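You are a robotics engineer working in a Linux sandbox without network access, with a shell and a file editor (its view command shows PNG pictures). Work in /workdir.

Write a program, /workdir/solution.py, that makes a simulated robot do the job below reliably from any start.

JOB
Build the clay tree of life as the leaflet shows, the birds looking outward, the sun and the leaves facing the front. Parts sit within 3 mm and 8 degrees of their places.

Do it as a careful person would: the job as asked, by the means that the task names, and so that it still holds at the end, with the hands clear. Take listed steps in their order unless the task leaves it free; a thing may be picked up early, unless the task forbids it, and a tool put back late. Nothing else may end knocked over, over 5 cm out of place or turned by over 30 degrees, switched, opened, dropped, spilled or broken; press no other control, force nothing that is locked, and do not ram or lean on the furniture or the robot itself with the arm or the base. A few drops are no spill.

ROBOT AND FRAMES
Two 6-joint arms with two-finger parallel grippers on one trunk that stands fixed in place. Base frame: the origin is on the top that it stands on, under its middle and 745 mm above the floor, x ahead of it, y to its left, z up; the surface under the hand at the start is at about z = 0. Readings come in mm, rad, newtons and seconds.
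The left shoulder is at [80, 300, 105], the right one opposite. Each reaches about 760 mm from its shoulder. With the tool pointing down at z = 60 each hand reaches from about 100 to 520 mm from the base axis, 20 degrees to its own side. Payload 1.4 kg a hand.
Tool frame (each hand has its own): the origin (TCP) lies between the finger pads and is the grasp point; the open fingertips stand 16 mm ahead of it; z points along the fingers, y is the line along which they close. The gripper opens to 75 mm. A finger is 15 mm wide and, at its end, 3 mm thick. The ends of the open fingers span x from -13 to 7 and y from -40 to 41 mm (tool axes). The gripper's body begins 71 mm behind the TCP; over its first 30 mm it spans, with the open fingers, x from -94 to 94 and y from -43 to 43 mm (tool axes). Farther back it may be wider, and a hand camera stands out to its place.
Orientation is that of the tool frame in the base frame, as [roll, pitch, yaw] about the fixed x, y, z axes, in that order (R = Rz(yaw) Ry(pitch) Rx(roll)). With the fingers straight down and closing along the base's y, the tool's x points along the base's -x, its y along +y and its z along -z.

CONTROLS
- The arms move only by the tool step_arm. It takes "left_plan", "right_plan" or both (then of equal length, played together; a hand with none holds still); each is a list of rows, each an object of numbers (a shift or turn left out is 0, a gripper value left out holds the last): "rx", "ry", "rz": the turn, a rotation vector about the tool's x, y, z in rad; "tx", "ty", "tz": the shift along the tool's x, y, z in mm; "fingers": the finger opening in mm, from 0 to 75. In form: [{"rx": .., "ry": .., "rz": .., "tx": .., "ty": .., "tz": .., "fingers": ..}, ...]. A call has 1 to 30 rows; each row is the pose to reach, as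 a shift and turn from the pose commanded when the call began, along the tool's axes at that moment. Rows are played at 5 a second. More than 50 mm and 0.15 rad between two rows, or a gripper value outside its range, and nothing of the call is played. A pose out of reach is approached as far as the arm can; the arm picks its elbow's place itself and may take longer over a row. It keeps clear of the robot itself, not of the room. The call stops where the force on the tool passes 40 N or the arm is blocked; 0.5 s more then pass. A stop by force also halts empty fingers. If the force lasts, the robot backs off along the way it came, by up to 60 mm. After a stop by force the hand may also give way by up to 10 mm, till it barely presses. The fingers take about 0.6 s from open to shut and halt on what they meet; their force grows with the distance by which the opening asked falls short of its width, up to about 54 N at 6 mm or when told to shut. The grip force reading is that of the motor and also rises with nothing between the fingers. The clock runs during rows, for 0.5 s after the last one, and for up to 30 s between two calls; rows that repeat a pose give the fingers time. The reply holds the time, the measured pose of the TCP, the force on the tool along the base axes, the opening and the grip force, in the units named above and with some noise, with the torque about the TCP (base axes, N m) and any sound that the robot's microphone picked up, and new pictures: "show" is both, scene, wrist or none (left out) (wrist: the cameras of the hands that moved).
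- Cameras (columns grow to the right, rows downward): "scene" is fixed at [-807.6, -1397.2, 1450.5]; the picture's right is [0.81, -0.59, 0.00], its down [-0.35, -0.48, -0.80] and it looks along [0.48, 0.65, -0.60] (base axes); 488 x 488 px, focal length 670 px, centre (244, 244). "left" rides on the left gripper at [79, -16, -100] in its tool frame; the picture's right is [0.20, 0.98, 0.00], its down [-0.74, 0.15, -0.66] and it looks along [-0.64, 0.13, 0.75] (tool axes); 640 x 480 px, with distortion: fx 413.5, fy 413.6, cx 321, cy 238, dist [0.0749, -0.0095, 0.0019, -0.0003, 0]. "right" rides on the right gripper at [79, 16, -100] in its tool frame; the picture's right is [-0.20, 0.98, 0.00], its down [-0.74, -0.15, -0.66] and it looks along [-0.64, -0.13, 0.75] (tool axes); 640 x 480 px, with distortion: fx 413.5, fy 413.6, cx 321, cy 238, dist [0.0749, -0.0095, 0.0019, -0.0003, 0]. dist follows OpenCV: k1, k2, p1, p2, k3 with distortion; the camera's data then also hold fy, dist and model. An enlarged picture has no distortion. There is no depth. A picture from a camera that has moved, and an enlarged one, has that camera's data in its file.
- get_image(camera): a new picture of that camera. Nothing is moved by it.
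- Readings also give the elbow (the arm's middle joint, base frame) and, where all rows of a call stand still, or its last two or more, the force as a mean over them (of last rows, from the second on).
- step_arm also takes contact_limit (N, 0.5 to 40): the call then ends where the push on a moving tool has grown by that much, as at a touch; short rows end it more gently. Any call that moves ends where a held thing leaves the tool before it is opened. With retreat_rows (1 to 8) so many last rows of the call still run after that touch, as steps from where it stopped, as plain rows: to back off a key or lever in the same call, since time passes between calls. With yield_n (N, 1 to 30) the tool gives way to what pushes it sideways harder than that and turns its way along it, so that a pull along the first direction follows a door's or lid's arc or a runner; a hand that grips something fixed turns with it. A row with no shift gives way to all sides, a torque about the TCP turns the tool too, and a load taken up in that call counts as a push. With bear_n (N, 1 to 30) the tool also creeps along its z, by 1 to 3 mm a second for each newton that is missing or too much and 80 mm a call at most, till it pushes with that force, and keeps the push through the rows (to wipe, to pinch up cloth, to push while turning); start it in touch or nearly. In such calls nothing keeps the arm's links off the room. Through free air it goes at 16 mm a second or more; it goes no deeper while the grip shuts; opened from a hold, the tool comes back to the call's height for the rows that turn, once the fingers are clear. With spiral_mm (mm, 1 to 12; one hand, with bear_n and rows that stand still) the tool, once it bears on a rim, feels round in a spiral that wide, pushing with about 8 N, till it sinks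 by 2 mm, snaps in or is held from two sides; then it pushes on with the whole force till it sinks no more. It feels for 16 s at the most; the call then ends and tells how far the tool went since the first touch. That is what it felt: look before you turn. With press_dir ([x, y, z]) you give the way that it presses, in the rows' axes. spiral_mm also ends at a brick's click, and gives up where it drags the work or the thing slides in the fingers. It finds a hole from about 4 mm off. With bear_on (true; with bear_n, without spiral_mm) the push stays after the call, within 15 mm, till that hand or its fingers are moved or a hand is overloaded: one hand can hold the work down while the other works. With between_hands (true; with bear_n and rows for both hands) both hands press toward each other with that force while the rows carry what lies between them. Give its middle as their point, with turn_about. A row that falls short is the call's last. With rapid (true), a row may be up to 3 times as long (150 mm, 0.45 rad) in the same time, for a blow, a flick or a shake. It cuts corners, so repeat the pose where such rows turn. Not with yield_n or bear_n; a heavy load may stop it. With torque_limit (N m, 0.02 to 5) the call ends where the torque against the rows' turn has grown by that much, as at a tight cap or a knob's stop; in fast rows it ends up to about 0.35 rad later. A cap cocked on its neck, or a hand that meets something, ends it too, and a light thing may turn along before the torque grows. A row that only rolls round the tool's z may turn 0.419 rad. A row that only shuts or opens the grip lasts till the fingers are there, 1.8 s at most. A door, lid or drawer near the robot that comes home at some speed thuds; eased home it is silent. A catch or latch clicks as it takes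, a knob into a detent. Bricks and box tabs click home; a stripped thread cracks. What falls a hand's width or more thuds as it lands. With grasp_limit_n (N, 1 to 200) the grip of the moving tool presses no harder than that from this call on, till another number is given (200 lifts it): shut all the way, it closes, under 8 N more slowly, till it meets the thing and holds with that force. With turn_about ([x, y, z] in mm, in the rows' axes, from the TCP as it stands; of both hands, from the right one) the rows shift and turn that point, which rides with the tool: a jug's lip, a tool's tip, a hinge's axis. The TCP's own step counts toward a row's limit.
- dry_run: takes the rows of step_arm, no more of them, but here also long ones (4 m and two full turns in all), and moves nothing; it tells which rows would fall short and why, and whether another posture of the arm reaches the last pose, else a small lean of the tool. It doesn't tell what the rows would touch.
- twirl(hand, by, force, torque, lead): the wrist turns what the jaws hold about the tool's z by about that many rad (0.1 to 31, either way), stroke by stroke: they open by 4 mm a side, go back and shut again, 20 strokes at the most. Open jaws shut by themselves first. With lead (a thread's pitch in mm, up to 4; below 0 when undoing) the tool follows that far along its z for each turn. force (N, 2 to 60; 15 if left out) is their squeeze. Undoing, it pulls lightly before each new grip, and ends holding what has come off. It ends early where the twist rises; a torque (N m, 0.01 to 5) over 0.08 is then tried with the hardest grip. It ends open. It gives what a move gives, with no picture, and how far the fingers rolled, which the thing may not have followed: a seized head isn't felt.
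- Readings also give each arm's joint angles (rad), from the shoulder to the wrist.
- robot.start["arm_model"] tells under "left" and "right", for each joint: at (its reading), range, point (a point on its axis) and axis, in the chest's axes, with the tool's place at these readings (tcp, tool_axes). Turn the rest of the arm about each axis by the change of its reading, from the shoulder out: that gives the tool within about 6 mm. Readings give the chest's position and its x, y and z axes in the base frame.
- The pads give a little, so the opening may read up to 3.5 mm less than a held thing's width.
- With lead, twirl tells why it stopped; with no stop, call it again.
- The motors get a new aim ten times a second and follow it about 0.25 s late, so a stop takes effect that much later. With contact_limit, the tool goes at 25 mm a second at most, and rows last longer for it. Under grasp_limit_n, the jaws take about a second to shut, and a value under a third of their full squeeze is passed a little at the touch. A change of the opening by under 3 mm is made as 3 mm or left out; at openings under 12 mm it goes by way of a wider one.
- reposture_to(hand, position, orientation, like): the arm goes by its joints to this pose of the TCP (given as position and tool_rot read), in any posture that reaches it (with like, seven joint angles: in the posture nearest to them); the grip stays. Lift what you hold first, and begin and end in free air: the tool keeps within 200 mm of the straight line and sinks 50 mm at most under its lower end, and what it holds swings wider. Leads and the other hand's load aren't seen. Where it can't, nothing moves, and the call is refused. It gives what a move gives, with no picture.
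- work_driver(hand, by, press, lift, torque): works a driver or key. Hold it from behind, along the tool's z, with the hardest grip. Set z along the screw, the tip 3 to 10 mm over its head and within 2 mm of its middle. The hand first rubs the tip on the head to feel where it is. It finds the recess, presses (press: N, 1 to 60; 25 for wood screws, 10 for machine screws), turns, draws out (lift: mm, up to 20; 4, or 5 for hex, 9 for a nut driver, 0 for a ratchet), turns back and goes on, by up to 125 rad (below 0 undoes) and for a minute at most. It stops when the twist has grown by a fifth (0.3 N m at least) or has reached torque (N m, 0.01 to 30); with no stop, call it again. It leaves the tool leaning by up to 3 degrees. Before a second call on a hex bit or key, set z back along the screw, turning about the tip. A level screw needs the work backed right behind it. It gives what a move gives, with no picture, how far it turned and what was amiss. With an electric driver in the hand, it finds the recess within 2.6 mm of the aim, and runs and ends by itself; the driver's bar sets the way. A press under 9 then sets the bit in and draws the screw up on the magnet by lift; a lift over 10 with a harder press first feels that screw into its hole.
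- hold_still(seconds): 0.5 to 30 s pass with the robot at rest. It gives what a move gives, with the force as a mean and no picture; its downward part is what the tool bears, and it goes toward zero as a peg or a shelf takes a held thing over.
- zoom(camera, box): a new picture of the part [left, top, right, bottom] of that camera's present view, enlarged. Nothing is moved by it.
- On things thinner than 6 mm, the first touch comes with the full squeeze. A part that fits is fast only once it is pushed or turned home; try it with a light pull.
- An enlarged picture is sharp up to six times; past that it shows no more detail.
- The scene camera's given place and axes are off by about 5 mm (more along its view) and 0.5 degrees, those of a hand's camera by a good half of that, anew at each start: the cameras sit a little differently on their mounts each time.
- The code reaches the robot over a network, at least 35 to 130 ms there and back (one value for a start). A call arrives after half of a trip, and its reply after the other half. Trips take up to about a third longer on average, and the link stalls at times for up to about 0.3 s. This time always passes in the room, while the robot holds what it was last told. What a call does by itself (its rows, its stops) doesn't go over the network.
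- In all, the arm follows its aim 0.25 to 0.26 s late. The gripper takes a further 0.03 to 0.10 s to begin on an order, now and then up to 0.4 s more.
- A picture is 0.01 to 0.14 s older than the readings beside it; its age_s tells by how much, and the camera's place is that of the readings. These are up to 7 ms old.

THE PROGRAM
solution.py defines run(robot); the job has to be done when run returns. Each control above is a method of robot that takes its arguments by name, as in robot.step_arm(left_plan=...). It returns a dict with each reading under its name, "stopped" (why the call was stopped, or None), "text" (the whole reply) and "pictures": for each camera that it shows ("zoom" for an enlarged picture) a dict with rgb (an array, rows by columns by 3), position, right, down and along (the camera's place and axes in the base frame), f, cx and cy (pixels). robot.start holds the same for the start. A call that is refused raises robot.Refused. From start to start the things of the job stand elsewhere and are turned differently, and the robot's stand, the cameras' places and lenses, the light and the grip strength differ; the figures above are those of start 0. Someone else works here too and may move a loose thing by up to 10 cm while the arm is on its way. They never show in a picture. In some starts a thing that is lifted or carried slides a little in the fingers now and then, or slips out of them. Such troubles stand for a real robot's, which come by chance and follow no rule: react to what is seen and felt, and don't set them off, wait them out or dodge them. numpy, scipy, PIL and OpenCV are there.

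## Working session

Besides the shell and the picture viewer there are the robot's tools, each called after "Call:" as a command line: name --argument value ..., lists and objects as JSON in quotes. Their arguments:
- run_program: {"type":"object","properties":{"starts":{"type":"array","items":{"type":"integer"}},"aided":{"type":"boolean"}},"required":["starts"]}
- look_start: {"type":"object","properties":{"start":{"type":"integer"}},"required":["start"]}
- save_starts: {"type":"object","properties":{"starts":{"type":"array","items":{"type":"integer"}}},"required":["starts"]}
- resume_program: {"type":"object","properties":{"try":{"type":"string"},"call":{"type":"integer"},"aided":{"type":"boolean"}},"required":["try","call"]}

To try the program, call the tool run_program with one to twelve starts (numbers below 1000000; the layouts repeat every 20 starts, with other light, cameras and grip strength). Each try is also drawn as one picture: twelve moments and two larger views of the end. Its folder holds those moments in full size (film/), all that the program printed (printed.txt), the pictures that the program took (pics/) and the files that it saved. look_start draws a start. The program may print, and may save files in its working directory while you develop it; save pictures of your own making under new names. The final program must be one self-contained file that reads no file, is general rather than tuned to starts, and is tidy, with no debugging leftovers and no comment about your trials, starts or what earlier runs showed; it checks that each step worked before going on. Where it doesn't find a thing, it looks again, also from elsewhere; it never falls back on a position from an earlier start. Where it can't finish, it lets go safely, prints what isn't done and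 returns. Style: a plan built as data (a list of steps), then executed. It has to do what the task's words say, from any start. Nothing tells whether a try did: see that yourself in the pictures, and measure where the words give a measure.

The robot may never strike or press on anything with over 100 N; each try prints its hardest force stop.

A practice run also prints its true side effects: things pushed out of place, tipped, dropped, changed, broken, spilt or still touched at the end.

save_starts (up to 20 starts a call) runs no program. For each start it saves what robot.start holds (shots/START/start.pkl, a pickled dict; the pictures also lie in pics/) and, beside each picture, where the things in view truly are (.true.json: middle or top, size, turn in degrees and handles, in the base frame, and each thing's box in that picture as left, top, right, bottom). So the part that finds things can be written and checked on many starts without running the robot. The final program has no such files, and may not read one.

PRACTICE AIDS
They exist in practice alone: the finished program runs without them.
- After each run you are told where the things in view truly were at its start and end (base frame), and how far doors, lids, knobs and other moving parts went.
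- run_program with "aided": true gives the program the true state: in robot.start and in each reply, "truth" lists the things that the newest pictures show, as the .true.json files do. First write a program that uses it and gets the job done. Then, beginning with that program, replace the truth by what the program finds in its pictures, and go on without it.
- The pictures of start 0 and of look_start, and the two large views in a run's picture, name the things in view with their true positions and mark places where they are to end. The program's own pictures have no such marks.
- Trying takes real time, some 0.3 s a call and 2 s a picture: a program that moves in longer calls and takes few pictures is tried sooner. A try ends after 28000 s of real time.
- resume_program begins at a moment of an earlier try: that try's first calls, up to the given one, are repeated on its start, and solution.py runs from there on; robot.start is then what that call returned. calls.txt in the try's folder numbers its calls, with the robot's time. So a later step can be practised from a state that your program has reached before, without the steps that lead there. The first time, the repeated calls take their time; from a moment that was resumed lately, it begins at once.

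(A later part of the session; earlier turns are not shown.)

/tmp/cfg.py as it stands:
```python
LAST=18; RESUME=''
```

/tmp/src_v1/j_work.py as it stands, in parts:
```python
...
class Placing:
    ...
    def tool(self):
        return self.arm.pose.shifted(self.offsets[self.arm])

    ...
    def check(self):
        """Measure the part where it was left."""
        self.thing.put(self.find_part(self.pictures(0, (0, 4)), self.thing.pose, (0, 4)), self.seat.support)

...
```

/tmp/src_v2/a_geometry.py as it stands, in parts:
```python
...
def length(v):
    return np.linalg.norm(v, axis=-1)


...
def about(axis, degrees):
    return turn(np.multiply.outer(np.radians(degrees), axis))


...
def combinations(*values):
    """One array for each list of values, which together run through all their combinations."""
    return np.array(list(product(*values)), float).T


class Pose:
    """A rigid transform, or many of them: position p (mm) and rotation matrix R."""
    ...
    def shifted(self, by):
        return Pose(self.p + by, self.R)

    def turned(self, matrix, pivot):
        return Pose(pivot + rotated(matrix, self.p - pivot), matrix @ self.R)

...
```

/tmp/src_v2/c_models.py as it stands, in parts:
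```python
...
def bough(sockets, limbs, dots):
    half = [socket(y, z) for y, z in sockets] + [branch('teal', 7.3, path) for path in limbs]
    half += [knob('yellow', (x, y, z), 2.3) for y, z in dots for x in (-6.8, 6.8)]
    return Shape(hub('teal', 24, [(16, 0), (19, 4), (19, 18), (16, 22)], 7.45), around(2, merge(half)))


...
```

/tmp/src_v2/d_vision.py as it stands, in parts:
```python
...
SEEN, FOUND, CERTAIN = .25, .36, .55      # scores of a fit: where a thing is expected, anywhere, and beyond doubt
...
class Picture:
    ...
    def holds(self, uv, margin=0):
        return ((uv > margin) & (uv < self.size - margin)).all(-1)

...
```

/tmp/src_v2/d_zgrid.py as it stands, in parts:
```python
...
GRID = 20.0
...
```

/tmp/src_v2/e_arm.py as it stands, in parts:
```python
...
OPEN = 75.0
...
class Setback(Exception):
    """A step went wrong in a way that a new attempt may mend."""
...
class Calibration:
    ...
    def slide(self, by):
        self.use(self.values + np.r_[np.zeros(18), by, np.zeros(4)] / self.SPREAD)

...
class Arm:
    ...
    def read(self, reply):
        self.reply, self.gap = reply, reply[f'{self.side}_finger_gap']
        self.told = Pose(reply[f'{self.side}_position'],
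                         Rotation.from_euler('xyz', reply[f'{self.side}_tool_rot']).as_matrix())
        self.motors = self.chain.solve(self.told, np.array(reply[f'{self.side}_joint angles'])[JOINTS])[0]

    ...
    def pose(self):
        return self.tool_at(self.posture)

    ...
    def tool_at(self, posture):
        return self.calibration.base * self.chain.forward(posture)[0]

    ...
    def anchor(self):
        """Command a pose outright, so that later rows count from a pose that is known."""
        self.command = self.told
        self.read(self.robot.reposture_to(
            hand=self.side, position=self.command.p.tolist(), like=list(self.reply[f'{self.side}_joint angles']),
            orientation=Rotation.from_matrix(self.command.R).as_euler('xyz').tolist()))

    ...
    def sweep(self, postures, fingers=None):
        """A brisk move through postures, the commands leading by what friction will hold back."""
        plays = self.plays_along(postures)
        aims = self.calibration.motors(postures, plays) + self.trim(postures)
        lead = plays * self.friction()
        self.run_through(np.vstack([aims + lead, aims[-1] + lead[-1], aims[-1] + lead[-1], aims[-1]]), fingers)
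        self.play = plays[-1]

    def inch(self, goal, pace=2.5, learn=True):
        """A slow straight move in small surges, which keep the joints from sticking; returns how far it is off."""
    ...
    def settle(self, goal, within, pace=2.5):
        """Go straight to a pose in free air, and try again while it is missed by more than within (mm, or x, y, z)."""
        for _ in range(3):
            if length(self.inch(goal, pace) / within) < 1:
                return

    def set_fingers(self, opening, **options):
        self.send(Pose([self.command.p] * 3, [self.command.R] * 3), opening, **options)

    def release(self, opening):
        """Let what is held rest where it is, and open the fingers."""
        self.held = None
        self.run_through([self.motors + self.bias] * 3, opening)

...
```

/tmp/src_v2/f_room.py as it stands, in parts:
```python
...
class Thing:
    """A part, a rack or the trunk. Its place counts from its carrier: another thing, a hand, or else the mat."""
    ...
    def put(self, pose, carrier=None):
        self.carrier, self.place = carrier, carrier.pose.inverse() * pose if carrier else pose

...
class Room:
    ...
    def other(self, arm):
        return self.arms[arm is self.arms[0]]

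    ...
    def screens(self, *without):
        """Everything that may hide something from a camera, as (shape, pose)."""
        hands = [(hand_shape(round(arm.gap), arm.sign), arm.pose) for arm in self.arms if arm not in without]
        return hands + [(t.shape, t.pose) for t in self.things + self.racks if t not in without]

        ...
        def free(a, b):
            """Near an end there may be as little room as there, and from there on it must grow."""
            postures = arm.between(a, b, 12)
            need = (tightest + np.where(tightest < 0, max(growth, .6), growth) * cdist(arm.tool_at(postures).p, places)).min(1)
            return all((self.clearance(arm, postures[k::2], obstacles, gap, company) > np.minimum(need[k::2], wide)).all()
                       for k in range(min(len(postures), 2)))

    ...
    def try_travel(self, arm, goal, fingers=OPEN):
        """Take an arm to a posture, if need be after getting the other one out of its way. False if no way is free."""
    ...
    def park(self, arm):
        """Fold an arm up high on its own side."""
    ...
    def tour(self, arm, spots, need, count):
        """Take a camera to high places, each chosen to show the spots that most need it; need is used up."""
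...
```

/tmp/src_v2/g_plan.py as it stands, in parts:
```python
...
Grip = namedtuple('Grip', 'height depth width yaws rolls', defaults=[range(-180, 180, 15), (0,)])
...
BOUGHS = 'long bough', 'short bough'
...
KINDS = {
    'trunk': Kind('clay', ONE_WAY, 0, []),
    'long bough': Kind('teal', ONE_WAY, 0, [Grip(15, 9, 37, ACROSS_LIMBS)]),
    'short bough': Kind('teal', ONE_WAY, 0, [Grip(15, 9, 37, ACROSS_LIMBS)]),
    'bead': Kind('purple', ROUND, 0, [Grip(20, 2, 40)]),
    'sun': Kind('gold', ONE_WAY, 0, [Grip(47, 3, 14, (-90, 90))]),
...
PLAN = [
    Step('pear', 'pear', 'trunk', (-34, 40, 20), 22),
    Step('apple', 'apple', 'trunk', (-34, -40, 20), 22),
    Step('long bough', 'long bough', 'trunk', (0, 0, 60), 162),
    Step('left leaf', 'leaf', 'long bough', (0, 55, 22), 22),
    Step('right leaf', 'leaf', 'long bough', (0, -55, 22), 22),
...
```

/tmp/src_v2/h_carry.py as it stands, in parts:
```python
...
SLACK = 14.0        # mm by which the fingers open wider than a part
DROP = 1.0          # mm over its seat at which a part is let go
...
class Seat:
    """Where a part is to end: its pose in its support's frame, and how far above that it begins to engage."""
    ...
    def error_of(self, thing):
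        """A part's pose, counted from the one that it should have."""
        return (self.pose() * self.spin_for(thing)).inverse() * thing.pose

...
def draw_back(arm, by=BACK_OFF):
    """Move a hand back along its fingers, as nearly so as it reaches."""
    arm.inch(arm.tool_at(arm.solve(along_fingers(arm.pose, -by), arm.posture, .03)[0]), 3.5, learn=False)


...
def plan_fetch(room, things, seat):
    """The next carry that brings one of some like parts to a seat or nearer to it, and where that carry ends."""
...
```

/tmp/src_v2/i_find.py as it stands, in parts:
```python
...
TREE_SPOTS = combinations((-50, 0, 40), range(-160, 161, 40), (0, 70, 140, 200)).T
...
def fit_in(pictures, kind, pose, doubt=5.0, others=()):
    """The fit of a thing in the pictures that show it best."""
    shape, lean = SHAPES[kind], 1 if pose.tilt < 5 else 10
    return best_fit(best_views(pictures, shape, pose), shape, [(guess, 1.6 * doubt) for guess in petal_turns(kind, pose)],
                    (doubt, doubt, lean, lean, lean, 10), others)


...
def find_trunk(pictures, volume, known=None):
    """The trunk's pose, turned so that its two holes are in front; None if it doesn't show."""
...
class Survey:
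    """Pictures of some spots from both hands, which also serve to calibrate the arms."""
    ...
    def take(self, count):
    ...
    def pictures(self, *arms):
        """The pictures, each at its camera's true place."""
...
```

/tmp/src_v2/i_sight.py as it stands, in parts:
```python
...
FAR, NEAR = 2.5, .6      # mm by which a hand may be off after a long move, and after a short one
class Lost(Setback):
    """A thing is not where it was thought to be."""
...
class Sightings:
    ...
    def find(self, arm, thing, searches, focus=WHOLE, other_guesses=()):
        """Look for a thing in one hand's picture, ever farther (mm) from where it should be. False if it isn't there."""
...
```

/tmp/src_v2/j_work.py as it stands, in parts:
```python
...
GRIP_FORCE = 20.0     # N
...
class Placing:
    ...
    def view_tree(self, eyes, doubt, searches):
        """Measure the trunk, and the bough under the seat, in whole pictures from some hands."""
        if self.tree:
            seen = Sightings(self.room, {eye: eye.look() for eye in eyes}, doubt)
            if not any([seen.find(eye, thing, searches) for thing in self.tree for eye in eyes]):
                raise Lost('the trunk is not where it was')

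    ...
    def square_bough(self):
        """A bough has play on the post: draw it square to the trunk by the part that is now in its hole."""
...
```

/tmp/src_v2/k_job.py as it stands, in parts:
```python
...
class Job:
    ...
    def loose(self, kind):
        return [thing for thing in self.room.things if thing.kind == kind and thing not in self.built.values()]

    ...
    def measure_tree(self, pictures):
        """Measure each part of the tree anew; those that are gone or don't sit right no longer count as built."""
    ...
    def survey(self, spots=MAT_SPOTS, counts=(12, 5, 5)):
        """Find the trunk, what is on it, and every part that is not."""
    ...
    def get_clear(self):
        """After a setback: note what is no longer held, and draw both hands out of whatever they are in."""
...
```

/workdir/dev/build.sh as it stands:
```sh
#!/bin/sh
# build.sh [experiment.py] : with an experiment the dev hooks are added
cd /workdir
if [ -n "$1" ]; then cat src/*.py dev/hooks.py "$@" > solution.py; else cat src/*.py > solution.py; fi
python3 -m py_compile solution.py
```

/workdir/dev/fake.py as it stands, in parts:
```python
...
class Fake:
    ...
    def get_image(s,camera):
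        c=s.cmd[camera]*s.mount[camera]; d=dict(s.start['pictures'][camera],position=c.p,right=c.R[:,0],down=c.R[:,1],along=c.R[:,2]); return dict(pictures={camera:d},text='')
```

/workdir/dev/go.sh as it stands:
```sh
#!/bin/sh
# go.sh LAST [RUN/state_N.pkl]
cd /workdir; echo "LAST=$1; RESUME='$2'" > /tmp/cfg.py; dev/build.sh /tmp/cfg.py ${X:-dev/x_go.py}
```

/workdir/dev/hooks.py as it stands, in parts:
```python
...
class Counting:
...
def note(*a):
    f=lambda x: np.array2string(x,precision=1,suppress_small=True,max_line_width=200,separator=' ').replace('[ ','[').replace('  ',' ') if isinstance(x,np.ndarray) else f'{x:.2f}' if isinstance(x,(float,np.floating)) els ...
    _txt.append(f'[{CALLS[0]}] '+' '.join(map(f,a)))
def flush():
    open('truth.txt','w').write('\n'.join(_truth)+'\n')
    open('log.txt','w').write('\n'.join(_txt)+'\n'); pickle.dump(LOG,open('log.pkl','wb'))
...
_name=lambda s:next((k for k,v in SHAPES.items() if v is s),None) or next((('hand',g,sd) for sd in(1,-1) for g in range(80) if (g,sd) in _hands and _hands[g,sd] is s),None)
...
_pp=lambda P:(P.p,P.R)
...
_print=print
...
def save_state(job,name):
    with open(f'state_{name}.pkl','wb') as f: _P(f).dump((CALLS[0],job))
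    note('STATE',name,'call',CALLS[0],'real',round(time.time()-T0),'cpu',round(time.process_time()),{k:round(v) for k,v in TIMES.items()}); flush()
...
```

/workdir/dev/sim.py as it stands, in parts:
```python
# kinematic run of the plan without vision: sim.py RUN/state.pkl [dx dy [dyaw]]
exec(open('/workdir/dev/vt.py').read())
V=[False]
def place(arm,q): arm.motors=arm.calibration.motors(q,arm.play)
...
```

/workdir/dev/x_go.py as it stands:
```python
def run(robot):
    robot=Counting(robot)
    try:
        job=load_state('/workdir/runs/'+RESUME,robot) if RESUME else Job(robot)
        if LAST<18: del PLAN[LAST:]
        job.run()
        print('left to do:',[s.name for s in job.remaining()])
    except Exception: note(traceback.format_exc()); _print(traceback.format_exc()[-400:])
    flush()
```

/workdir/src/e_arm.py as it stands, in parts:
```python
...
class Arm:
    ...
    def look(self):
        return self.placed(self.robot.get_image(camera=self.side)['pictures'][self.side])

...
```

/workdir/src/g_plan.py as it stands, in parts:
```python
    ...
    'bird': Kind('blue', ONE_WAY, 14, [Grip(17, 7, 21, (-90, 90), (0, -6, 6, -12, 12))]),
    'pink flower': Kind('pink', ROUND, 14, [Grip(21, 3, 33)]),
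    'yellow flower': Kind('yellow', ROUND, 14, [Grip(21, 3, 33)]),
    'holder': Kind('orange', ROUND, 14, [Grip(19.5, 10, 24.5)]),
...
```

```bash
cd /workdir/dev; cat > ed.py <<'E'
def rep(path,*pairs):
    path='/workdir/'+(path if '.' in path else f'src/{path}.py'); s=open(path).read()
    for a,b in zip(pairs[::2],pairs[1::2]):
        assert s.count(a)==1,(s.count(a),a); s=s.replace(a,b)
    open(path,'w').write(s)
E
PYTHONPATH=. python3 - <<'E'
from ed import rep
rep('j_work', """        if not any([seen.find(eye, support, searches, focus) for eye in seen.pictures]):
            raise""", """        if not any([seen.find(eye, support, searches, focus) for eye in seen.pictures]) and arm.held:
            raise""")
rep('j_work', """            tool = self.arm.pose
            square = tool.turned(about(Z, -self.bough.place.yaw), self.bough.pose.p)
            if length(square.p - tool.p) < 1:
                return
            self.arm.inch(square, 1.2, learn=False)
""", """            tool, back = self.arm.pose, about(Z, -self.bough.place.yaw)
            square = tool.turned(back, self.bough.pose.p).p
            if length(square - tool.p) < 1:
                return
            aim = self.aim(4)
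            self.arm.inch(Pose([*square[:2], aim.p[2]], back @ aim.R), 1.2, learn=False)
""")
rep('j_work', """        arm.inch(self.aim(DROP), 2, learn=False)
        if self.bough:
            self.square_bough()
""", """        if self.bough and length((self.mouth - self.bough.pose.p)[:2]) > 75:
            self.square_bough()
        arm.inch(self.aim(DROP), 2, learn=False)
""")
rep('j_work', """    arm.settle(grip, 1.6)
    arm.set_fingers(0, grasp_limit_n=GRIP_FORCE)
    if not -6 < arm.gap - carry.width < 4:
        arm.release(opening)
        draw_back(arm)
        raise Lost(f'the fingers did not close on the {thing.kind}')
""", """    arm.settle(grip, 1.7, tries=6)
    with suppress(Setback):     # a part that shifts as the fingers meet it ends the call
        arm.set_fingers(0, grasp_limit_n=GRIP_FORCE)
    arm.set_fingers(None)
    if not -6 < arm.gap - carry.width < 4:
        raise Setback(f'the fingers did not close on the {thing.kind}')
""")
rep('a_geometry', "from copy import copy", "from contextlib import suppress\nfrom copy import copy")
rep('e_arm', "    def settle(self, goal, within, pace=2.5):", "    def settle(self, goal, within, tries=3):")
rep('e_arm', """        for _ in range(3):
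            if length(self.inch(goal, pace) / within) < 1:""", """        for _ in range(tries):
            if length(self.inch(goal) / within) < 1:""")
rep('e_arm', """        self.reply, self.gap = reply, reply[f'{self.side}_finger_gap']
""", """        self.reply, self.gap, self.squeeze = reply, reply[f'{self.side}_finger_gap'], reply[f'{self.side}_grip_force']
""")
rep('g_plan', "Grip(19.5, 10, 24.5)", "Grip(21.5, 10, 24.5)")
rep('h_carry', """    def holds(self, thing):
        error = self.error_of(thing)
        return length(error.p[:2]) < 2.2 and -3.5 < error.p[2] < 2 and error.tilt < 6 and abs(error.yaw) < 6
""", """    def holds(self, thing, leeway=1.0):
        error = self.error_of(thing)
        return max(length(error.p[:2]) / 2.2, error.p[2] / 2, -error.p[2] / 3.5, error.tilt / 6, abs(error.yaw) / 6) < leeway
""")
rep('k_job', """                if seen.score > SEEN:
                    thing.put(seen.pose, thing.carrier)
                bears = any(self.built.get(later.name) for later in PLAN if later.onto == step.name)
                if not bears and (not thing.seat.holds(thing) or seen.score < SEEN and seen.count > 60):
                    del self.built[step.name]
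""", """                place = thing.place
                if seen.score > SEEN:
                    thing.put(seen.pose, thing.carrier)
                if step.kind in BOUGHS and thing.seat.holds(thing, 2.5):
                    thing.place = Pose(place.p, about(Z, thing.place.yaw))
                elif thing.seat.holds(thing, 2.5) and (seen.score > SEEN or seen.count < 60):
                    thing.place = place
                elif not any(later.name in self.built for later in PLAN if later.onto == step.name):
                    del self.built[step.name]
""")
rep('k_job', """                arm.held, self.surveyed = None, False
""", """                arm.held, self.surveyed = None, False
            if not arm.held and arm.squeeze > 2:
                arm.release(min(arm.gap + SLACK, OPEN))
""")
rep('k_job', "place = find_trunk(pictures, volume, trunk)", "place = find_trunk(pictures, volume, trunk, room.screens(trunk, *room.arms))")
rep('i_find', "def find_trunk(pictures, volume, known=None):", "def find_trunk(pictures, volume, known=None, others=()):",
 "best = fit_in(pictures, 'trunk', known.pose)", "best = fit_in(pictures, 'trunk', known.pose, others=others)")
rep('i_find', """        if left and right:
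            self.room.arms[1].calibration.slide(np.round((left.p - right.p)[:2] / GRID) * GRID)
        return bool(left and right)
""", """        if not (left and right):
            return False
        spots = left(TREE_SPOTS[np.abs(TREE_SPOTS).max(1) < 75])
        again = list(self.room.tour(self.room.arms[0], spots, np.ones(len(spots)), 2))
        seen = again and fit_in(again, 'trunk', left)
        if not seen or seen.score < FOUND or length(seen.pose.p - left.p) > 5:
            raise Lost('the trunk has been moved')
        self.room.arms[1].calibration.slide(np.round((left.p - right.p)[:2] / GRID) * GRID)
        return True
""")
rep('f_room', '''    def try_travel(self, arm, goal, fingers=OPEN):
        """Take an arm to a posture, if need be after getting the other one out of its way. False if no way is free."""
''', '''    def try_travel(self, arm, goal, fingers=OPEN, check=None):
        """Take an arm to a posture, if need be after getting the other one out of its way. False if no way is free.

        check is called before the last stretch.
        """
''', """        if way is not None:
            arm.sweep(way, fingers)
        return way is not None

    def travel(self, arm, goal, fingers=None):
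        if not self.try_travel(arm, goal, fingers):
""", """        if way is None:
            return False
        last = np.argmax(length(arm.tool_at(way).p - arm.tool_at(goal).p) < 140)
        if check and last > 2:
            arm.sweep(way[:last], fingers)
            way = way[last:]
            check()
        arm.sweep(way, fingers)
        return True

    def travel(self, arm, goal, fingers=None, check=None):
        if not self.try_travel(arm, goal, fingers, check):
""")
rep('j_work', "                room.travel(arm, arrival)\n", "                room.travel(arm, arrival, check=lambda: self.view_tree([self.watcher, arm], FAR, (5, 11)))\n")
E
cat ../src/b_mesh.py | sed -n 1,135p
```

```text
# --------------------------------------------------------------------------- shapes of the things

COLOURS = dict(
    orange=(175, 80, 35), pink=(190, 62, 120), yellow=(200, 155, 35), green=(62, 125, 42), lime=(135, 160, 50),
    red=(175, 48, 48), blue=(52, 82, 175), purple=(88, 50, 130), teal=(38, 112, 125), white=(185, 183, 180),
    clay=(165, 85, 58), wood=(145, 112, 68), gold=(180, 125, 28), dark=(40, 36, 34))
COLOUR_NAMES = list(COLOURS)


def skin(rings, colour):
    """Triangles over a stack of closed rings of points; colour is one name, or one for each band."""
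    rings = np.asarray(rings, float)
    count, n = rings.shape[:2]
    k, i = (a.ravel() for a in np.meshgrid(np.arange(count - 1), np.arange(n), indexing='ij'))
    a, b = k * n + i, k * n + (i + 1) % n
    names = [colour] * (count - 1) if isinstance(colour, str) else colour
    paint = np.array([COLOUR_NAMES.index(name) for name in names])[k]
    return rings.reshape(-1, 3), np.r_[np.c_[a, b, b + n], np.c_[a, b + n, a + n]], np.r_[paint, paint]


def lathe(colour, sides, profile, at=(0, 0, 0), axis=Z, phase=0, petals=0):
    """A turned body. The profile runs (radius, height[, ripple]) from the bottom over the outside to the top."""
    t = (np.arange(sides) + phase) * 2 * np.pi / sides
    rings = []
    for r, z, *ripple in profile:
        r = r + sum(ripple) * np.cos(petals * t)
        rings.append(np.c_[r * np.cos(t), r * np.sin(t), np.full(sides, z)])
    return skin(np.array(rings) @ turn_onto(Z, axis).T + at, colour)


def slab(colour, corners, half, bevel, at=(0, 0, 0), mirror=False):
    """A convex plate that faces x, with corners (y, z) running from +y over the top, and eased edges."""
    c = np.array(corners, float)
    if mirror:
        c = np.r_[c, (c * [-1, 1])[::-1]]
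    out = unit(np.roll(c, -1, 0) - c) @ [[0, -1], [1, 0]]
    mitre = out + np.roll(out, 1, 0)
    inner = c - bevel * mitre / (mitre * out).sum(1, keepdims=True)
    middle = np.tile(c.mean(0), (len(c), 1))
    layers = [(middle, -half), (inner, -half), (c, bevel - half), (c, half - bevel), (inner, half), (middle, half)]
    return skin(np.array([np.c_[np.full(len(c), x), ring] for ring, x in layers]) + at, colour)


def block(colour, layers, at=(0, 0, 0)):
    """An upright bar from layers (half length in x, half length in y, cut off the corners, height)."""
    signs = np.array([(1, 1), (1, 1), (-1, 1), (-1, 1), (-1, -1), (-1, -1), (1, -1), (1, -1)])
    cuts = np.array([(0, 1), (1, 0), (1, 0), (0, 1)] * 2)
    return skin([np.c_[signs * ([a, b] - cuts * cut), np.full(8, z)] + at for a, b, cut, z in layers], colour)


def hub(colour, sides, profile, hole):
    """A turned body with a square hole through it."""
    t = np.arange(sides) * 2 * np.pi / sides
    circle = np.c_[np.cos(t), np.sin(t)]
    square = hole * circle / np.abs(circle).max(1, keepdims=True)
    layers = [(square, profile[0][1])] + [(r * circle, z) for r, z in profile] + [(square, profile[-1][1])]
    return skin([np.c_[ring, np.full(sides, z)] for ring, z in layers + layers[:1]], colour)


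def branch(colour, radius, path, sides=12):
    """A round limb along a path of (y, z)."""
    path = np.c_[np.zeros(len(path)), path]
    legs = unit(np.diff(path, axis=0))
    along = unit(np.r_[legs[:1], legs[:-1] + legs[1:], legs[-1:]])
    t = np.arange(sides)[:, None] * 2 * np.pi / sides
    rings = [p + radius * (np.cos(t) * X + np.sin(t) * np.cross(a, X)) for p, a in zip(path, along)]
    return skin([np.tile(path[0], (sides, 1))] + rings + [np.tile(path[-1], (sides, 1))], colour)


def knob(colour, at, radius):
    profile = [(0, -1), (.4, -1), (1, -.25), (1, .25), (.4, 1), (0, 1)]
    return lathe(colour, 8, np.array(profile) * radius, at)


def around(count, solid, axis=Z, centre=(0, 0, 0)):
    """Copies of a solid, evenly spaced round an axis."""
    points, faces, paint = solid
    return merge([((points - centre) @ turn(axis * 2 * np.pi * k / count).T + centre, faces, paint)
                  for k in range(count)])


def merge(solids):
    starts = np.cumsum([0] + [len(s[0]) for s in solids])
    return (np.concatenate([s[0] for s in solids]), np.concatenate([s[1] + k for s, k in zip(solids, starts)]),
            np.concatenate([s[2] for s in solids]))


def thinned(points, spacing):
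    return points[np.unique(np.floor(points / spacing), axis=0, return_index=True)[1]]


class Shape:
    """A coloured triangle mesh that knows which of its edges show from a viewpoint."""

    def __init__(self, *solids):
        self.points, faces, paint = merge(solids)
        a, b, c = self.points[faces].transpose(1, 0, 2)
        normals = np.cross(b - a, c - a)
        real = np.linalg.norm(normals, axis=1) > 1e-6
        self.faces, self.paint, self.normals = faces[real], paint[real], unit(normals[real])
        _, first, same = np.unique(self.points.round(4) + 0.0, axis=0, return_index=True, return_inverse=True)
        ends = np.sort(first[same.ravel()][self.faces[:, [0, 1, 1, 2, 2, 0]].reshape(-1, 2)], axis=1)
        order = np.lexsort(ends.T)
        pair = np.flatnonzero((ends[order[:-1]] == ends[order[1:]]).all(1))
        self.edges = ends[order[pair]]
        self.sides = np.c_[order[pair], order[pair + 1]] // 3
        left, right = self.sides.T
        self.sharp = ((self.normals[left] * self.normals[right]).sum(1) < .6) | (self.paint[left] != self.paint[right])

    def scatter(self, count):
        """Points strewn evenly over the surface, and the face of each."""
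        a, b, c = self.points[self.faces].transpose(1, 0, 2)
        area = np.cumsum(length(np.cross(b - a, c - a)))
        k = np.searchsorted(area, (np.arange(count) + .5) / count * area[-1])
        u, v = np.sort(np.outer(np.arange(count), [.754878, .569840]) % 1).T[..., None]
        return a[k] * u + b[k] * (v - u) + c[k] * (1 - v), k

    @cached_property
    def volume(self):
        a, b, c = self.points[self.faces].transpose(1, 0, 2)
        return (np.cross(a, b) * c).sum() / 6

    @cached_property
    def cloud(self):
        """Points about 3 mm apart all over the surface."""
        return thinned(np.r_[self.points, self.scatter(30000)[0]], 3)

    def facing(self, eye):
        return ((eye - self.points[self.faces[:, 0]]) * self.normals).sum(1) > 0

    def drawn_edges(self, eye):
        front = self.facing(eye)[self.sides]
        return np.flatnonzero((front[:, 0] != front[:, 1]) | (front.all(1) & self.sharp))
```

```bash
cd /workdir; diff -r /tmp/src_v2 src | grep -c '^[<>]'; grep -n "suppress\|leeway\|def match_frames\|check=" src/*.py | head -20; dev/build.sh && echo built; sed -n 95,140p dev/hooks.py | tail -14
```

```text
93
src/a_geometry.py:2:from contextlib import suppress
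src/f_room.py:133:    def try_travel(self, arm, goal, fingers=OPEN, check=None):
src/f_room.py:155:    def travel(self, arm, goal, fingers=None, check=None):
src/h_carry.py:32:    def holds(self, thing, leeway=1.0):
src/h_carry.py:34:        return max(length(error.p[:2]) / 2.2, error.p[2] / 2, -error.p[2] / 3.5, error.tilt / 6, abs(error.yaw) / 6) < leeway
src/i_find.py:198:    def match_frames(self):
src/j_work.py:31:    with suppress(Setback):     # a part that shifts as the fingers meet it ends the call
src/j_work.py:83:                room.travel(arm, arrival, check=lambda: self.view_tree([self.watcher, arm], FAR, (5, 11)))
built
    def persistent_id(s,o):
        if isinstance(o,Counting): return 'robot'
        if isinstance(o,type) and globals().get(o.__name__) is o and o.__module__==Job.__module__: return o.__name__
        if isinstance(o,np.ndarray) and o.ndim==3 and o.dtype==np.uint8: return 'rgb'
def save_state(job,name):
    with open(f'state_{name}.pkl','wb') as f: _P(f).dump((CALLS[0],job))
    note('STATE',name,'call',CALLS[0],'real',round(time.time()-T0),'cpu',round(time.process_time()),{k:round(v) for k,v in TIMES.items()}); flush()
def load_state(path,robot):
    u=pickle.Unpickler
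    class U(u):
        def persistent_load(s,k): return robot if k=='robot' else np.zeros((480,640,3),np.uint8) if k=='rgb' else globals()[k]
    CALLS[0],job=U(open(path,'rb')).load(); return job
```

```bash
cd /workdir
cat > dev/x_drop.py <<'E'
def run(robot):
    robot=Counting(robot); rng=np.random.default_rng(int(robot.start['pictures']['scene']['rgb'].sum()))
    try:
        job=Job(robot); room=job.room
        for a in room.arms: a.anchor()
        for _ in range(3):
            try: job.survey(); break
            except Setback as e: note('PRINT',e)
        virtual=dict(job.built)
        for st in PLAN:
            t=Thing(st.kind,Pose(st.at,about(Z,st.yaw))); t.carrier=virtual[st.onto]; virtual[st.name]=t
        kinds=list(rng.permutation(list(KINDS)[1:])); drops=[]
        for kind in kinds:
            if kind in ('pear','apple','pink flower','yellow flower') and rng.random()<.25: continue
            steps=[s for s in PLAN if s.kind==kind]; st=steps[rng.integers(len(steps))]; pg=KINDS[kind].peg
            seat=Seat(virtual[st.onto],Pose(st.at,about(Z,st.yaw)),st.mouth-st.at[2]+pg,pg)
            try:
                _,c=plan_fetch(room,job.loose(kind),seat); take(room,c); arm=c.arm
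                way=room.way(arm,c.arrival,arm.gap)
                if way is None: room.park(room.other(arm)); way=room.way(arm,c.arrival,arm.gap)
                n=max(int(len(way)*rng.uniform(.15,.85)),2)
                if n>4: arm.sweep(way[:n-3])
                t=arm.held; at=arm.tool_at(way[n-1]).p; arm.held=None; room.things.remove(t)
                arm.sweep(way[max(n-3,0) if n>4 else 0:n],min(c.width+30,OPEN)); drops.append((kind,at)); note('DROP',kind,at)
                arm.inch(arm.pose.shifted(25*Z),6,learn=False)
            except Exception as e:
                note('PRINT',kind,repr(e))
                with suppress(Setback):
                    for a in room.arms:
                        if a.held: room.things.remove(a.held); a.release(OPEN)
                    job.get_clear()
        truth={}; gi=robot.r.get_image
        def spy(**k):
            r=gi(**k)
            for t in r.get('truth') or []:
                if 'centre' in t: truth[t['name'],tuple(np.round(t['centre']))]=t
            return r
        class R:
            def __getattr__(s,n): return spy if n=='get_image' else getattr(real,n)
        real=robot.r; R.start=real.start; robot.r=R()
        s=Survey(room,combinations(range(115,620,35),range(-520,580,40),(0,30)).T); s.take(15)
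        pics=[dict(rgb=p.rgb.clip(0,255).round().astype(np.uint8),focal=p.focal,centre=p.centre,cam=_pp(p.camera),hands=[(_name(h),_pp(q)) for h,q in p.hands]) for p in s.pictures()]
        robot.get_image(camera='scene')
        pickle.dump(dict(pics=pics,truth=list(truth.values()),drops=drops),open('fallen.pkl','wb')); save_state(job,'end')
    except Exception: note(traceback.format_exc()); _print(traceback.format_exc()[-400:])
    flush()
E
X=dev/x_drop.py dev/go.sh 18
```

```text
(no output)
```

Call:
run_program --starts '[7,8,9,11,12,13,14,15]' --aided true

```text
start 7: the program ran to its end; ended at 774 s after 269 calls; force stops 0; side effects: none; picture: runs/018_start7/film.png
truly, at the start (base frame, mm): tree trunk middle [330.0, 95.0, 90.0], turned -90.0 degrees; long bough middle [460.0, 315.0, 35.0], turned -90.0 degrees; trunk bead middle [330.0, 462.0, 29.0], turned -90.0 degrees; short bough middle [460.0, -260.0, 32.0], turned -90.0 degrees; clay sun middle [330.0, -342.0, 47.0], turned -90.0 degrees; clay leaf middle [330.0, 289.0, 37.0], turned -90.0 degrees; pink clay flower middle [245.0, 346.0, 33.0], turned -90.0 degrees; candle holder middle [245.0, 288.0, 29.0], turned -90.0 degrees; yellow clay flower middle [245.0, 404.0, 33.0], turned -90.0 degrees; clay bird middle [330.0, 347.0, 37.0], turned -90.0 degrees; thin candle middle [245.0, 462.0, 47.0], turned -90.0 degrees; clay leaf middle [245.0, -283.0, 37.0], turned -90.0 degrees; pink clay flower middle [330.0, -168.0, 33.0], turned -90.0 degrees; candle holder middle [330.0, -226.0, 29.0], turned -90.0 degrees; clay bird middle [245.0, -225.0, 37.0], turned -90.0 degrees; thin candle middle [245.0, -342.0, 47.0], turned -90.0 degrees
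truly, at the end (base frame, mm): tree trunk middle [330.0, 95.0, 90.0], turned -90.0 degrees; long bough middle [435.0, 158.0, 26.0], turned -75.0 degrees; trunk bead middle [396.0, 369.0, 29.0], turned -129.0 degrees; short bough middle [368.0, -132.0, 32.0], turned -90.0 degrees; clay sun middle [367.0, -330.0, 47.0], turned -92.0 degrees; clay leaf middle [377.0, 291.0, 15.0], turned -80.0 degrees; pink clay flower middle [245.0, 346.0, 33.0], turned -90.0 degrees; candle holder middle [245.0, 289.0, 29.0], turned -89.0 degrees; yellow clay flower middle [269.0, 380.0, 30.0], turned -98.0 degrees; clay bird middle [333.0, 257.0, 20.0], turned 144.0 degrees; thin candle middle [245.0, 462.0, 47.0], turned -90.0 degrees; clay leaf middle [245.0, -283.0, 37.0], turned -90.0 degrees; pink clay flower middle [330.0, -168.0, 33.0], turned -90.0 degrees; candle holder middle [330.0, -226.0, 29.0], turned -90.0 degrees; yellow clay flower middle [245.0, -168.0, 33.0], turned -90.0 degrees; clay bird middle [245.0, -225.0, 37.0], turned -90.0 degrees

start 8: the program ran to its end; ended at 843 s after 289 calls; force stops 0; side effects: none; picture: runs/018_start8/film.png
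truly, at the start (base frame, mm): tree trunk middle [330.0, 95.0, 90.0], turned -90.0 degrees; long bough middle [460.0, 315.0, 35.0], turned -90.0 degrees; trunk bead middle [330.0, 462.0, 29.0], turned -90.0 degrees; short bough middle [460.0, -260.0, 32.0], turned -90.0 degrees; clay sun middle [330.0, -342.0, 47.0], turned -90.0 degrees; clay leaf middle [330.0, 289.0, 37.0], turned -90.0 degrees; pink clay flower middle [245.0, 346.0, 33.0], turned -90.0 degrees; candle holder middle [245.0, 288.0, 29.0], turned -90.0 degrees; yellow clay flower middle [245.0, 404.0, 33.0], turned -90.0 degrees; clay bird middle [330.0, 347.0, 37.0], turned -90.0 degrees; thin candle middle [245.0, 462.0, 47.0], turned -90.0 degrees; clay leaf middle [245.0, -283.0, 37.0], turned -90.0 degrees; pink clay flower middle [330.0, -168.0, 33.0], turned -90.0 degrees; candle holder middle [330.0, -226.0, 29.0], turned -90.0 degrees; yellow clay flower middle [245.0, -168.0, 33.0], turned -90.0 degrees; clay bird middle [245.0, -225.0, 37.0], turned -90.0 degrees
truly, at the end (base frame, mm): tree trunk middle [330.0, 95.0, 90.0], turned -90.0 degrees; long bough middle [526.0, 311.0, 22.0], turned -96.0 degrees; trunk bead middle [374.0, 408.0, 29.0], turned -110.0 degrees; short bough middle [460.0, -260.0, 32.0], turned -90.0 degrees; clay sun middle [416.0, -352.0, 22.0], turned -115.0 degrees; clay leaf middle [330.0, 288.0, 37.0], turned -90.0 degrees; pink clay flower middle [245.0, 346.0, 33.0], turned -90.0 degrees; candle holder middle [245.0, 288.0, 29.0], turned -90.0 degrees; yellow clay flower middle [246.0, 403.0, 33.0], turned -90.0 degrees; clay bird middle [330.0, 347.0, 37.0], turned -90.0 degrees; thin candle middle [245.0, 462.0, 47.0], turned -89.0 degrees;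 clay leaf middle [245.0, -284.0, 37.0], turned -90.0 degrees; pink clay flower middle [329.0, -168.0, 33.0], turned -89.0 degrees; candle holder middle [330.0, -227.0, 29.0], turned -91.0 degrees; yellow clay flower middle [245.0, -168.0, 33.0], turned -90.0 degrees; clay bird middle [293.0, -187.0, 19.0], turned -75.0 degrees

start 9: the program ran to its end; ended at 775 s after 265 calls; force stops 0; side effects: none; picture: runs/018_start9/film.png
truly, at the start (base frame, mm): tree trunk middle [330.0, 95.0, 90.0], turned -90.0 degrees; long bough middle [460.0, 315.0, 35.0], turned -90.0 degrees; trunk bead middle [330.0, 462.0, 29.0], turned -90.0 degrees; short bough middle [460.0, -260.0, 32.0], turned -90.0 degrees; clay sun middle [330.0, -342.0, 47.0], turned -90.0 degrees; clay leaf middle [330.0, 289.0, 37.0], turned -90.0 degrees; pink clay flower middle [245.0, 346.0, 33.0], turned -90.0 degrees; candle holder middle [245.0, 288.0, 29.0], turned -90.0 degrees; yellow clay flower middle [245.0, 404.0, 33.0], turned -90.0 degrees; clay bird middle [330.0, 347.0, 37.0], turned -90.0 degrees; thin candle middle [245.0, 462.0, 47.0], turned -90.0 degrees; clay leaf middle [245.0, -283.0, 37.0], turned -90.0 degrees; pink clay flower middle [330.0, -168.0, 33.0], turned -90.0 degrees; candle holder middle [330.0, -226.0, 29.0], turned -90.0 degrees; clay bird middle [245.0, -225.0, 37.0], turned -90.0 degrees; thin candle middle [245.0, -342.0, 47.0], turned -90.0 degrees
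truly, at the end (base frame, mm): tree trunk middle [330.0, 95.0, 90.0], turned -90.0 degrees; long bough middle [446.0, 243.0, 35.0], turned -84.0 degrees; trunk bead middle [392.0, 189.0, 29.0], turned -174.0 degrees; short bough middle [429.0, 61.0, 33.0], turned -172.0 degrees; clay sun middle [445.0, -224.0, 22.0], turned -78.0 degrees; clay leaf middle [331.0, 209.0, 15.0], turned 27.0 degrees; pink clay flower middle [245.0, 346.0, 33.0], turned -90.0 degrees; candle holder middle [245.0, 287.0, 29.0], turned -91.0 degrees; yellow clay flower middle [304.0, 356.0, 19.0], turned -11.0 degrees; clay bird middle [329.0, 347.0, 37.0], turned -84.0 degrees; thin candle middle [245.0, 462.0, 47.0], turned -90.0 degrees; clay leaf middle [245.0, -283.0, 37.0], turned -90.0 degrees; pink clay flower middle [330.0, -167.0, 33.0], turned -89.0 degrees; candle holder middle [330.0, -226.0, 29.0], turned -90.0 degrees; yellow clay flower middle [245.0, -168.0, 33.0], turned -90.0 degrees; clay bird middle [278.0, -149.0, 18.0], turned -39.0 degrees

start 11: the program ran to its end; ended at 887 s after 296 calls; force stops 0; side effects: none; picture: runs/018_start11/film.png
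truly, at the start (base frame, mm): tree trunk middle [330.0, 95.0, 90.0], turned -90.0 degrees; long bough middle [460.0, 315.0, 35.0], turned -90.0 degrees; trunk bead middle [330.0, 462.0, 29.0], turned -90.0 degrees; short bough middle [460.0, -260.0, 32.0], turned -90.0 degrees; clay sun middle [330.0, -342.0, 47.0], turned -90.0 degrees; clay leaf middle [330.0, 289.0, 37.0], turned -90.0 degrees; pink clay flower middle [245.0, 346.0, 33.0], turned -90.0 degrees; candle holder middle [245.0, 288.0, 29.0], turned -90.0 degrees; yellow clay flower middle [245.0, 404.0, 33.0], turned -90.0 degrees; clay bird middle [330.0, 347.0, 37.0], turned -90.0 degrees; thin candle middle [245.0, 462.0, 47.0], turned -90.0 degrees; clay leaf middle [245.0, -283.0, 37.0], turned -90.0 degrees; pink clay flower middle [330.0, -168.0, 33.0], turned -90.0 degrees; candle holder middle [330.0, -226.0, 29.0], turned -90.0 degrees; clay bird middle [245.0, -225.0, 37.0], turned -90.0 degrees; thin candle middle [245.0, -342.0, 47.0], turned -90.0 degrees
truly, at the end (base frame, mm): tree trunk middle [330.0, 95.0, 90.0], turned -90.0 degrees; long bough middle [472.0, 197.0, 26.0], turned -77.0 degrees; trunk bead middle [338.0, 462.0, 29.0], turned -82.0 degrees; short bough middle [523.0, -259.0, 23.0], turned -90.0 degrees; clay sun middle [429.0, -188.0, 22.0], turned -100.0 degrees; clay leaf middle [305.0, 227.0, 15.0], turned -77.0 degrees; pink clay flower middle [244.0, 346.0, 33.0], turned -90.0 degrees; candle holder middle [245.0, 288.0, 29.0], turned -89.0 degrees; yellow clay flower middle [245.0, 404.0, 33.0], turned -90.0 degrees; clay bird middle [364.0, 266.0, 18.0], turned -171.0 degrees; thin candle middle [246.0, 462.0, 47.0], turned -90.0 degrees; clay leaf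 middle [245.0, -283.0, 37.0], turned -90.0 degrees; pink clay flower middle [330.0, -168.0, 33.0], turned -90.0 degrees; candle holder middle [330.0, -226.0, 29.0], turned -90.0 degrees; yellow clay flower middle [289.0, -110.0, 19.0], turned -48.0 degrees; clay bird middle [245.0, -225.0, 37.0], turned -90.0 degrees

start 12: the program ran to its end; ended at 932 s after 310 calls; force stops 0; side effects: none; picture: runs/018_start12/film.png
truly, at the start (base frame, mm): tree trunk middle [330.0, 95.0, 90.0], turned -90.0 degrees; long bough middle [460.0, 315.0, 35.0], turned -90.0 degrees; trunk bead middle [330.0, 462.0, 29.0], turned -90.0 degrees; short bough middle [460.0, -260.0, 32.0], turned -90.0 degrees; clay sun middle [330.0, -342.0, 47.0], turned -90.0 degrees; clay leaf middle [330.0, 289.0, 37.0], turned -90.0 degrees; pink clay flower middle [245.0, 346.0, 33.0], turned -90.0 degrees; candle holder middle [245.0, 288.0, 29.0], turned -90.0 degrees; yellow clay flower middle [245.0, 404.0, 33.0], turned -90.0 degrees; clay bird middle [330.0, 347.0, 37.0], turned -90.0 degrees; thin candle middle [245.0, 462.0, 47.0], turned -90.0 degrees; clay leaf middle [245.0, -283.0, 37.0], turned -90.0 degrees; pink clay flower middle [330.0, -168.0, 33.0], turned -90.0 degrees; candle holder middle [330.0, -226.0, 29.0], turned -90.0 degrees; clay bird middle [245.0, -225.0, 37.0], turned -90.0 degrees; thin candle middle [245.0, -342.0, 47.0], turned -90.0 degrees
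truly, at the end (base frame, mm): tree trunk middle [330.0, 95.0, 90.0], turned -90.0 degrees; long bough middle [527.0, 318.0, 22.0], turned -97.0 degrees; trunk bead middle [330.0, 461.0, 29.0], turned -91.0 degrees; short bough middle [390.0, -83.0, 33.0], turned -113.0 degrees; clay sun middle [393.0, -158.0, 22.0], turned 10.0 degrees; clay leaf middle [317.0, 231.0, 15.0], turned 50.0 degrees; pink clay flower middle [288.0, 325.0, 19.0], turned -100.0 degrees; candle holder middle [245.0, 288.0, 29.0], turned -90.0 degrees; yellow clay flower middle [245.0, 404.0, 33.0], turned -90.0 degrees; clay bird middle [334.0, 351.0, 39.0], turned -109.0 degrees; thin candle middle [271.0, 454.0, 47.0], turned -99.0 degrees; clay leaf middle [245.0, -283.0, 37.0], turned -90.0 degrees; pink clay flower middle [328.0, -168.0, 34.0], turned -90.0 degrees; candle holder middle [300.0, -217.0, 27.0], turned -95.0 degrees; yellow clay flower middle [322.0, -73.0, 19.0], turned -77.0 degrees; clay bird middle [245.0, -225.0, 37.0], turned -90.0 degrees

start 13: the program ran to its end; ended at 697 s after 247 calls; force stops 0; side effects: none; picture: runs/018_start13/film.png
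truly, at the start (base frame, mm): tree trunk middle [330.0, 95.0, 90.0], turned -90.0 degrees; long bough middle [460.0, 315.0, 35.0], turned -90.0 degrees; trunk bead middle [330.0, 462.0, 29.0], turned -90.0 degrees; short bough middle [460.0, -260.0, 32.0], turned -90.0 degrees; clay sun middle [330.0, -342.0, 47.0], turned -90.0 degrees; clay leaf middle [330.0, 289.0, 37.0], turned -90.0 degrees; pink clay flower middle [245.0, 346.0, 33.0], turned -90.0 degrees; candle holder middle [245.0, 288.0, 29.0], turned -90.0 degrees; yellow clay flower middle [245.0, 404.0, 33.0], turned -90.0 degrees; clay bird middle [330.0, 347.0, 37.0], turned -90.0 degrees; thin candle middle [245.0, 462.0, 47.0], turned -90.0 degrees; clay leaf middle [245.0, -283.0, 37.0], turned -90.0 degrees; pink clay flower middle [330.0, -168.0, 33.0], turned -90.0 degrees; thin candle middle [245.0, -342.0, 47.0], turned -90.0 degrees; clay pear middle [330.0, 404.0, 33.0], turned -90.0 degrees; clay apple middle [330.0, -284.0, 31.0], turned -90.0 degrees
truly, at the end (base frame, mm): tree trunk middle [330.0, 95.0, 90.0], turned -90.0 degrees; long bough middle [460.0, 169.0, 26.0], turned -92.0 degrees; trunk bead middle [403.0, 287.0, 27.0], turned -168.0 degrees; short bough middle [219.0, -10.0, 25.0], turned -70.0 degrees; clay sun middle [335.0, -342.0, 47.0], turned -90.0 degrees; clay leaf middle [330.0, 288.0, 37.0], turned -90.0 degrees; pink clay flower middle [245.0, 346.0, 33.0], turned -90.0 degrees; candle holder middle [280.0, 272.0, 27.0], turned -100.0 degrees; yellow clay flower middle [245.0, 404.0, 33.0], turned -90.0 degrees; clay bird middle [330.0, 347.0, 37.0], turned -90.0 degrees; thin candle middle [246.0, 461.0, 47.0], turned -90.0 degrees; clay leaf middle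 [245.0, -283.0, 37.0], turned -90.0 degrees; pink clay flower middle [330.0, -168.0, 33.0], turned -90.0 degrees; candle holder middle [330.0, -226.0, 29.0], turned -90.0 degrees; clay bird middle [278.0, -143.0, 18.0], turned -113.0 degrees; thin candle middle [245.0, -342.0, 47.0], turned -90.0 degrees

start 14: the program ran to its end; ended at 846 s after 286 calls; force stops 0; side effects: none; picture: runs/018_start14/film.png
truly, at the start (base frame, mm): tree trunk middle [330.0, 95.0, 90.0], turned -90.0 degrees; long bough middle [460.0, 315.0, 35.0], turned -90.0 degrees; trunk bead middle [330.0, 462.0, 29.0], turned -90.0 degrees; short bough middle [460.0, -260.0, 32.0], turned -90.0 degrees; clay sun middle [330.0, -342.0, 47.0], turned -90.0 degrees; clay leaf middle [330.0, 289.0, 37.0], turned -90.0 degrees; pink clay flower middle [245.0, 346.0, 33.0], turned -90.0 degrees; candle holder middle [245.0, 288.0, 29.0], turned -90.0 degrees; yellow clay flower middle [245.0, 404.0, 33.0], turned -90.0 degrees; clay bird middle [330.0, 347.0, 37.0], turned -90.0 degrees; thin candle middle [245.0, 462.0, 47.0], turned -90.0 degrees; clay leaf middle [245.0, -283.0, 37.0], turned -90.0 degrees; candle holder middle [330.0, -226.0, 29.0], turned -90.0 degrees; thin candle middle [245.0, -342.0, 47.0], turned -90.0 degrees; clay pear middle [330.0, 404.0, 33.0], turned -90.0 degrees; clay apple middle [330.0, -284.0, 31.0], turned -90.0 degrees
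truly, at the end (base frame, mm): tree trunk middle [330.0, 95.0, 90.0], turned -90.0 degrees; long bough middle [433.0, 279.0, 27.0], turned -85.0 degrees; trunk bead middle [410.0, 275.0, 27.0], turned -112.0 degrees; short bough middle [473.0, -224.0, 32.0], turned -80.0 degrees; clay sun middle [445.0, -341.0, 22.0], turned -98.0 degrees; clay leaf middle [339.0, 188.0, 15.0], turned -23.0 degrees; pink clay flower middle [245.0, 346.0, 33.0], turned -90.0 degrees; candle holder middle [245.0, 288.0, 29.0], turned -90.0 degrees; yellow clay flower middle [245.0, 404.0, 33.0], turned -90.0 degrees; clay bird middle [330.0, 347.0, 37.0], turned -90.0 degrees; thin candle middle [245.0, 462.0, 47.0], turned -90.0 degrees; clay leaf middle [245.0, -283.0, 37.0], turned -90.0 degrees; candle holder middle [330.0, -226.0, 29.0], turned -90.0 degrees; thin candle middle [303.0, -276.0, 47.0], turned -70.0 degrees; clay pear middle [305.0, 240.0, 23.0], turned -112.0 degrees; teal t-shirt middle [326.0, -512.0, 36.0], its own corners (two of the hem, then the upper outer ends) [[331.0, -591.0, 5.0], [322.0, -519.0, 5.0], [424.0, -463.0, 5.0], [249.0, -567.0, 5.0]], the middle of its top edge [349.0, -428.0, 9.0], 21% lying open

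start 15: the program ran to its end; ended at 749 s after 259 calls; force stops 0; side effects: none; picture: runs/018_start15/film.png
truly, at the start (base frame, mm): tree trunk middle [330.0, 95.0, 90.0], turned -90.0 degrees; long bough middle [460.0, 315.0, 35.0], turned -90.0 degrees; trunk bead middle [330.0, 462.0, 29.0], turned -90.0 degrees; short bough middle [460.0, -260.0, 32.0], turned -90.0 degrees; clay sun middle [330.0, -342.0, 47.0], turned -90.0 degrees; clay leaf middle [330.0, 289.0, 37.0], turned -90.0 degrees; pink clay flower middle [245.0, 346.0, 33.0], turned -90.0 degrees; candle holder middle [245.0, 288.0, 29.0], turned -90.0 degrees; yellow clay flower middle [245.0, 404.0, 33.0], turned -90.0 degrees; clay bird middle [330.0, 347.0, 37.0], turned -90.0 degrees; thin candle middle [245.0, 462.0, 47.0], turned -90.0 degrees; clay leaf middle [245.0, -283.0, 37.0], turned -90.0 degrees; pink clay flower middle [330.0, -168.0, 33.0], turned -90.0 degrees; candle holder middle [330.0, -226.0, 29.0], turned -90.0 degrees; clay bird middle [245.0, -225.0, 37.0], turned -90.0 degrees; thin candle middle [245.0, -342.0, 47.0], turned -90.0 degrees
truly, at the end (base frame, mm): tree trunk middle [330.0, 95.0, 90.0], turned -90.0 degrees; long bough middle [537.0, 324.0, 20.0], turned -101.0 degrees; trunk bead middle [408.0, 298.0, 29.0], turned -133.0 degrees; short bough middle [450.0, -135.0, 32.0], turned -79.0 degrees; clay sun middle [409.0, -253.0, 22.0], turned -34.0 degrees; clay leaf middle [330.0, 289.0, 37.0], turned -92.0 degrees; pink clay flower middle [245.0, 346.0, 33.0], turned -90.0 degrees; candle holder middle [246.0, 289.0, 29.0], turned -89.0 degrees; yellow clay flower middle [245.0, 404.0, 33.0], turned -90.0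 degrees; clay bird middle [305.0, 319.0, 23.0], turned -128.0 degrees; thin candle middle [246.0, 462.0, 47.0], turned -98.0 degrees; clay leaf middle [245.0, -283.0, 37.0], turned -90.0 degrees; pink clay flower middle [323.0, -134.0, 19.0], turned -95.0 degrees; candle holder middle [330.0, -226.0, 29.0], turned -90.0 degrees; yellow clay flower middle [244.0, -167.0, 33.0], turned -88.0 degrees; clay bird middle [245.0, -225.0, 37.0], turned -90.0 degrees
```

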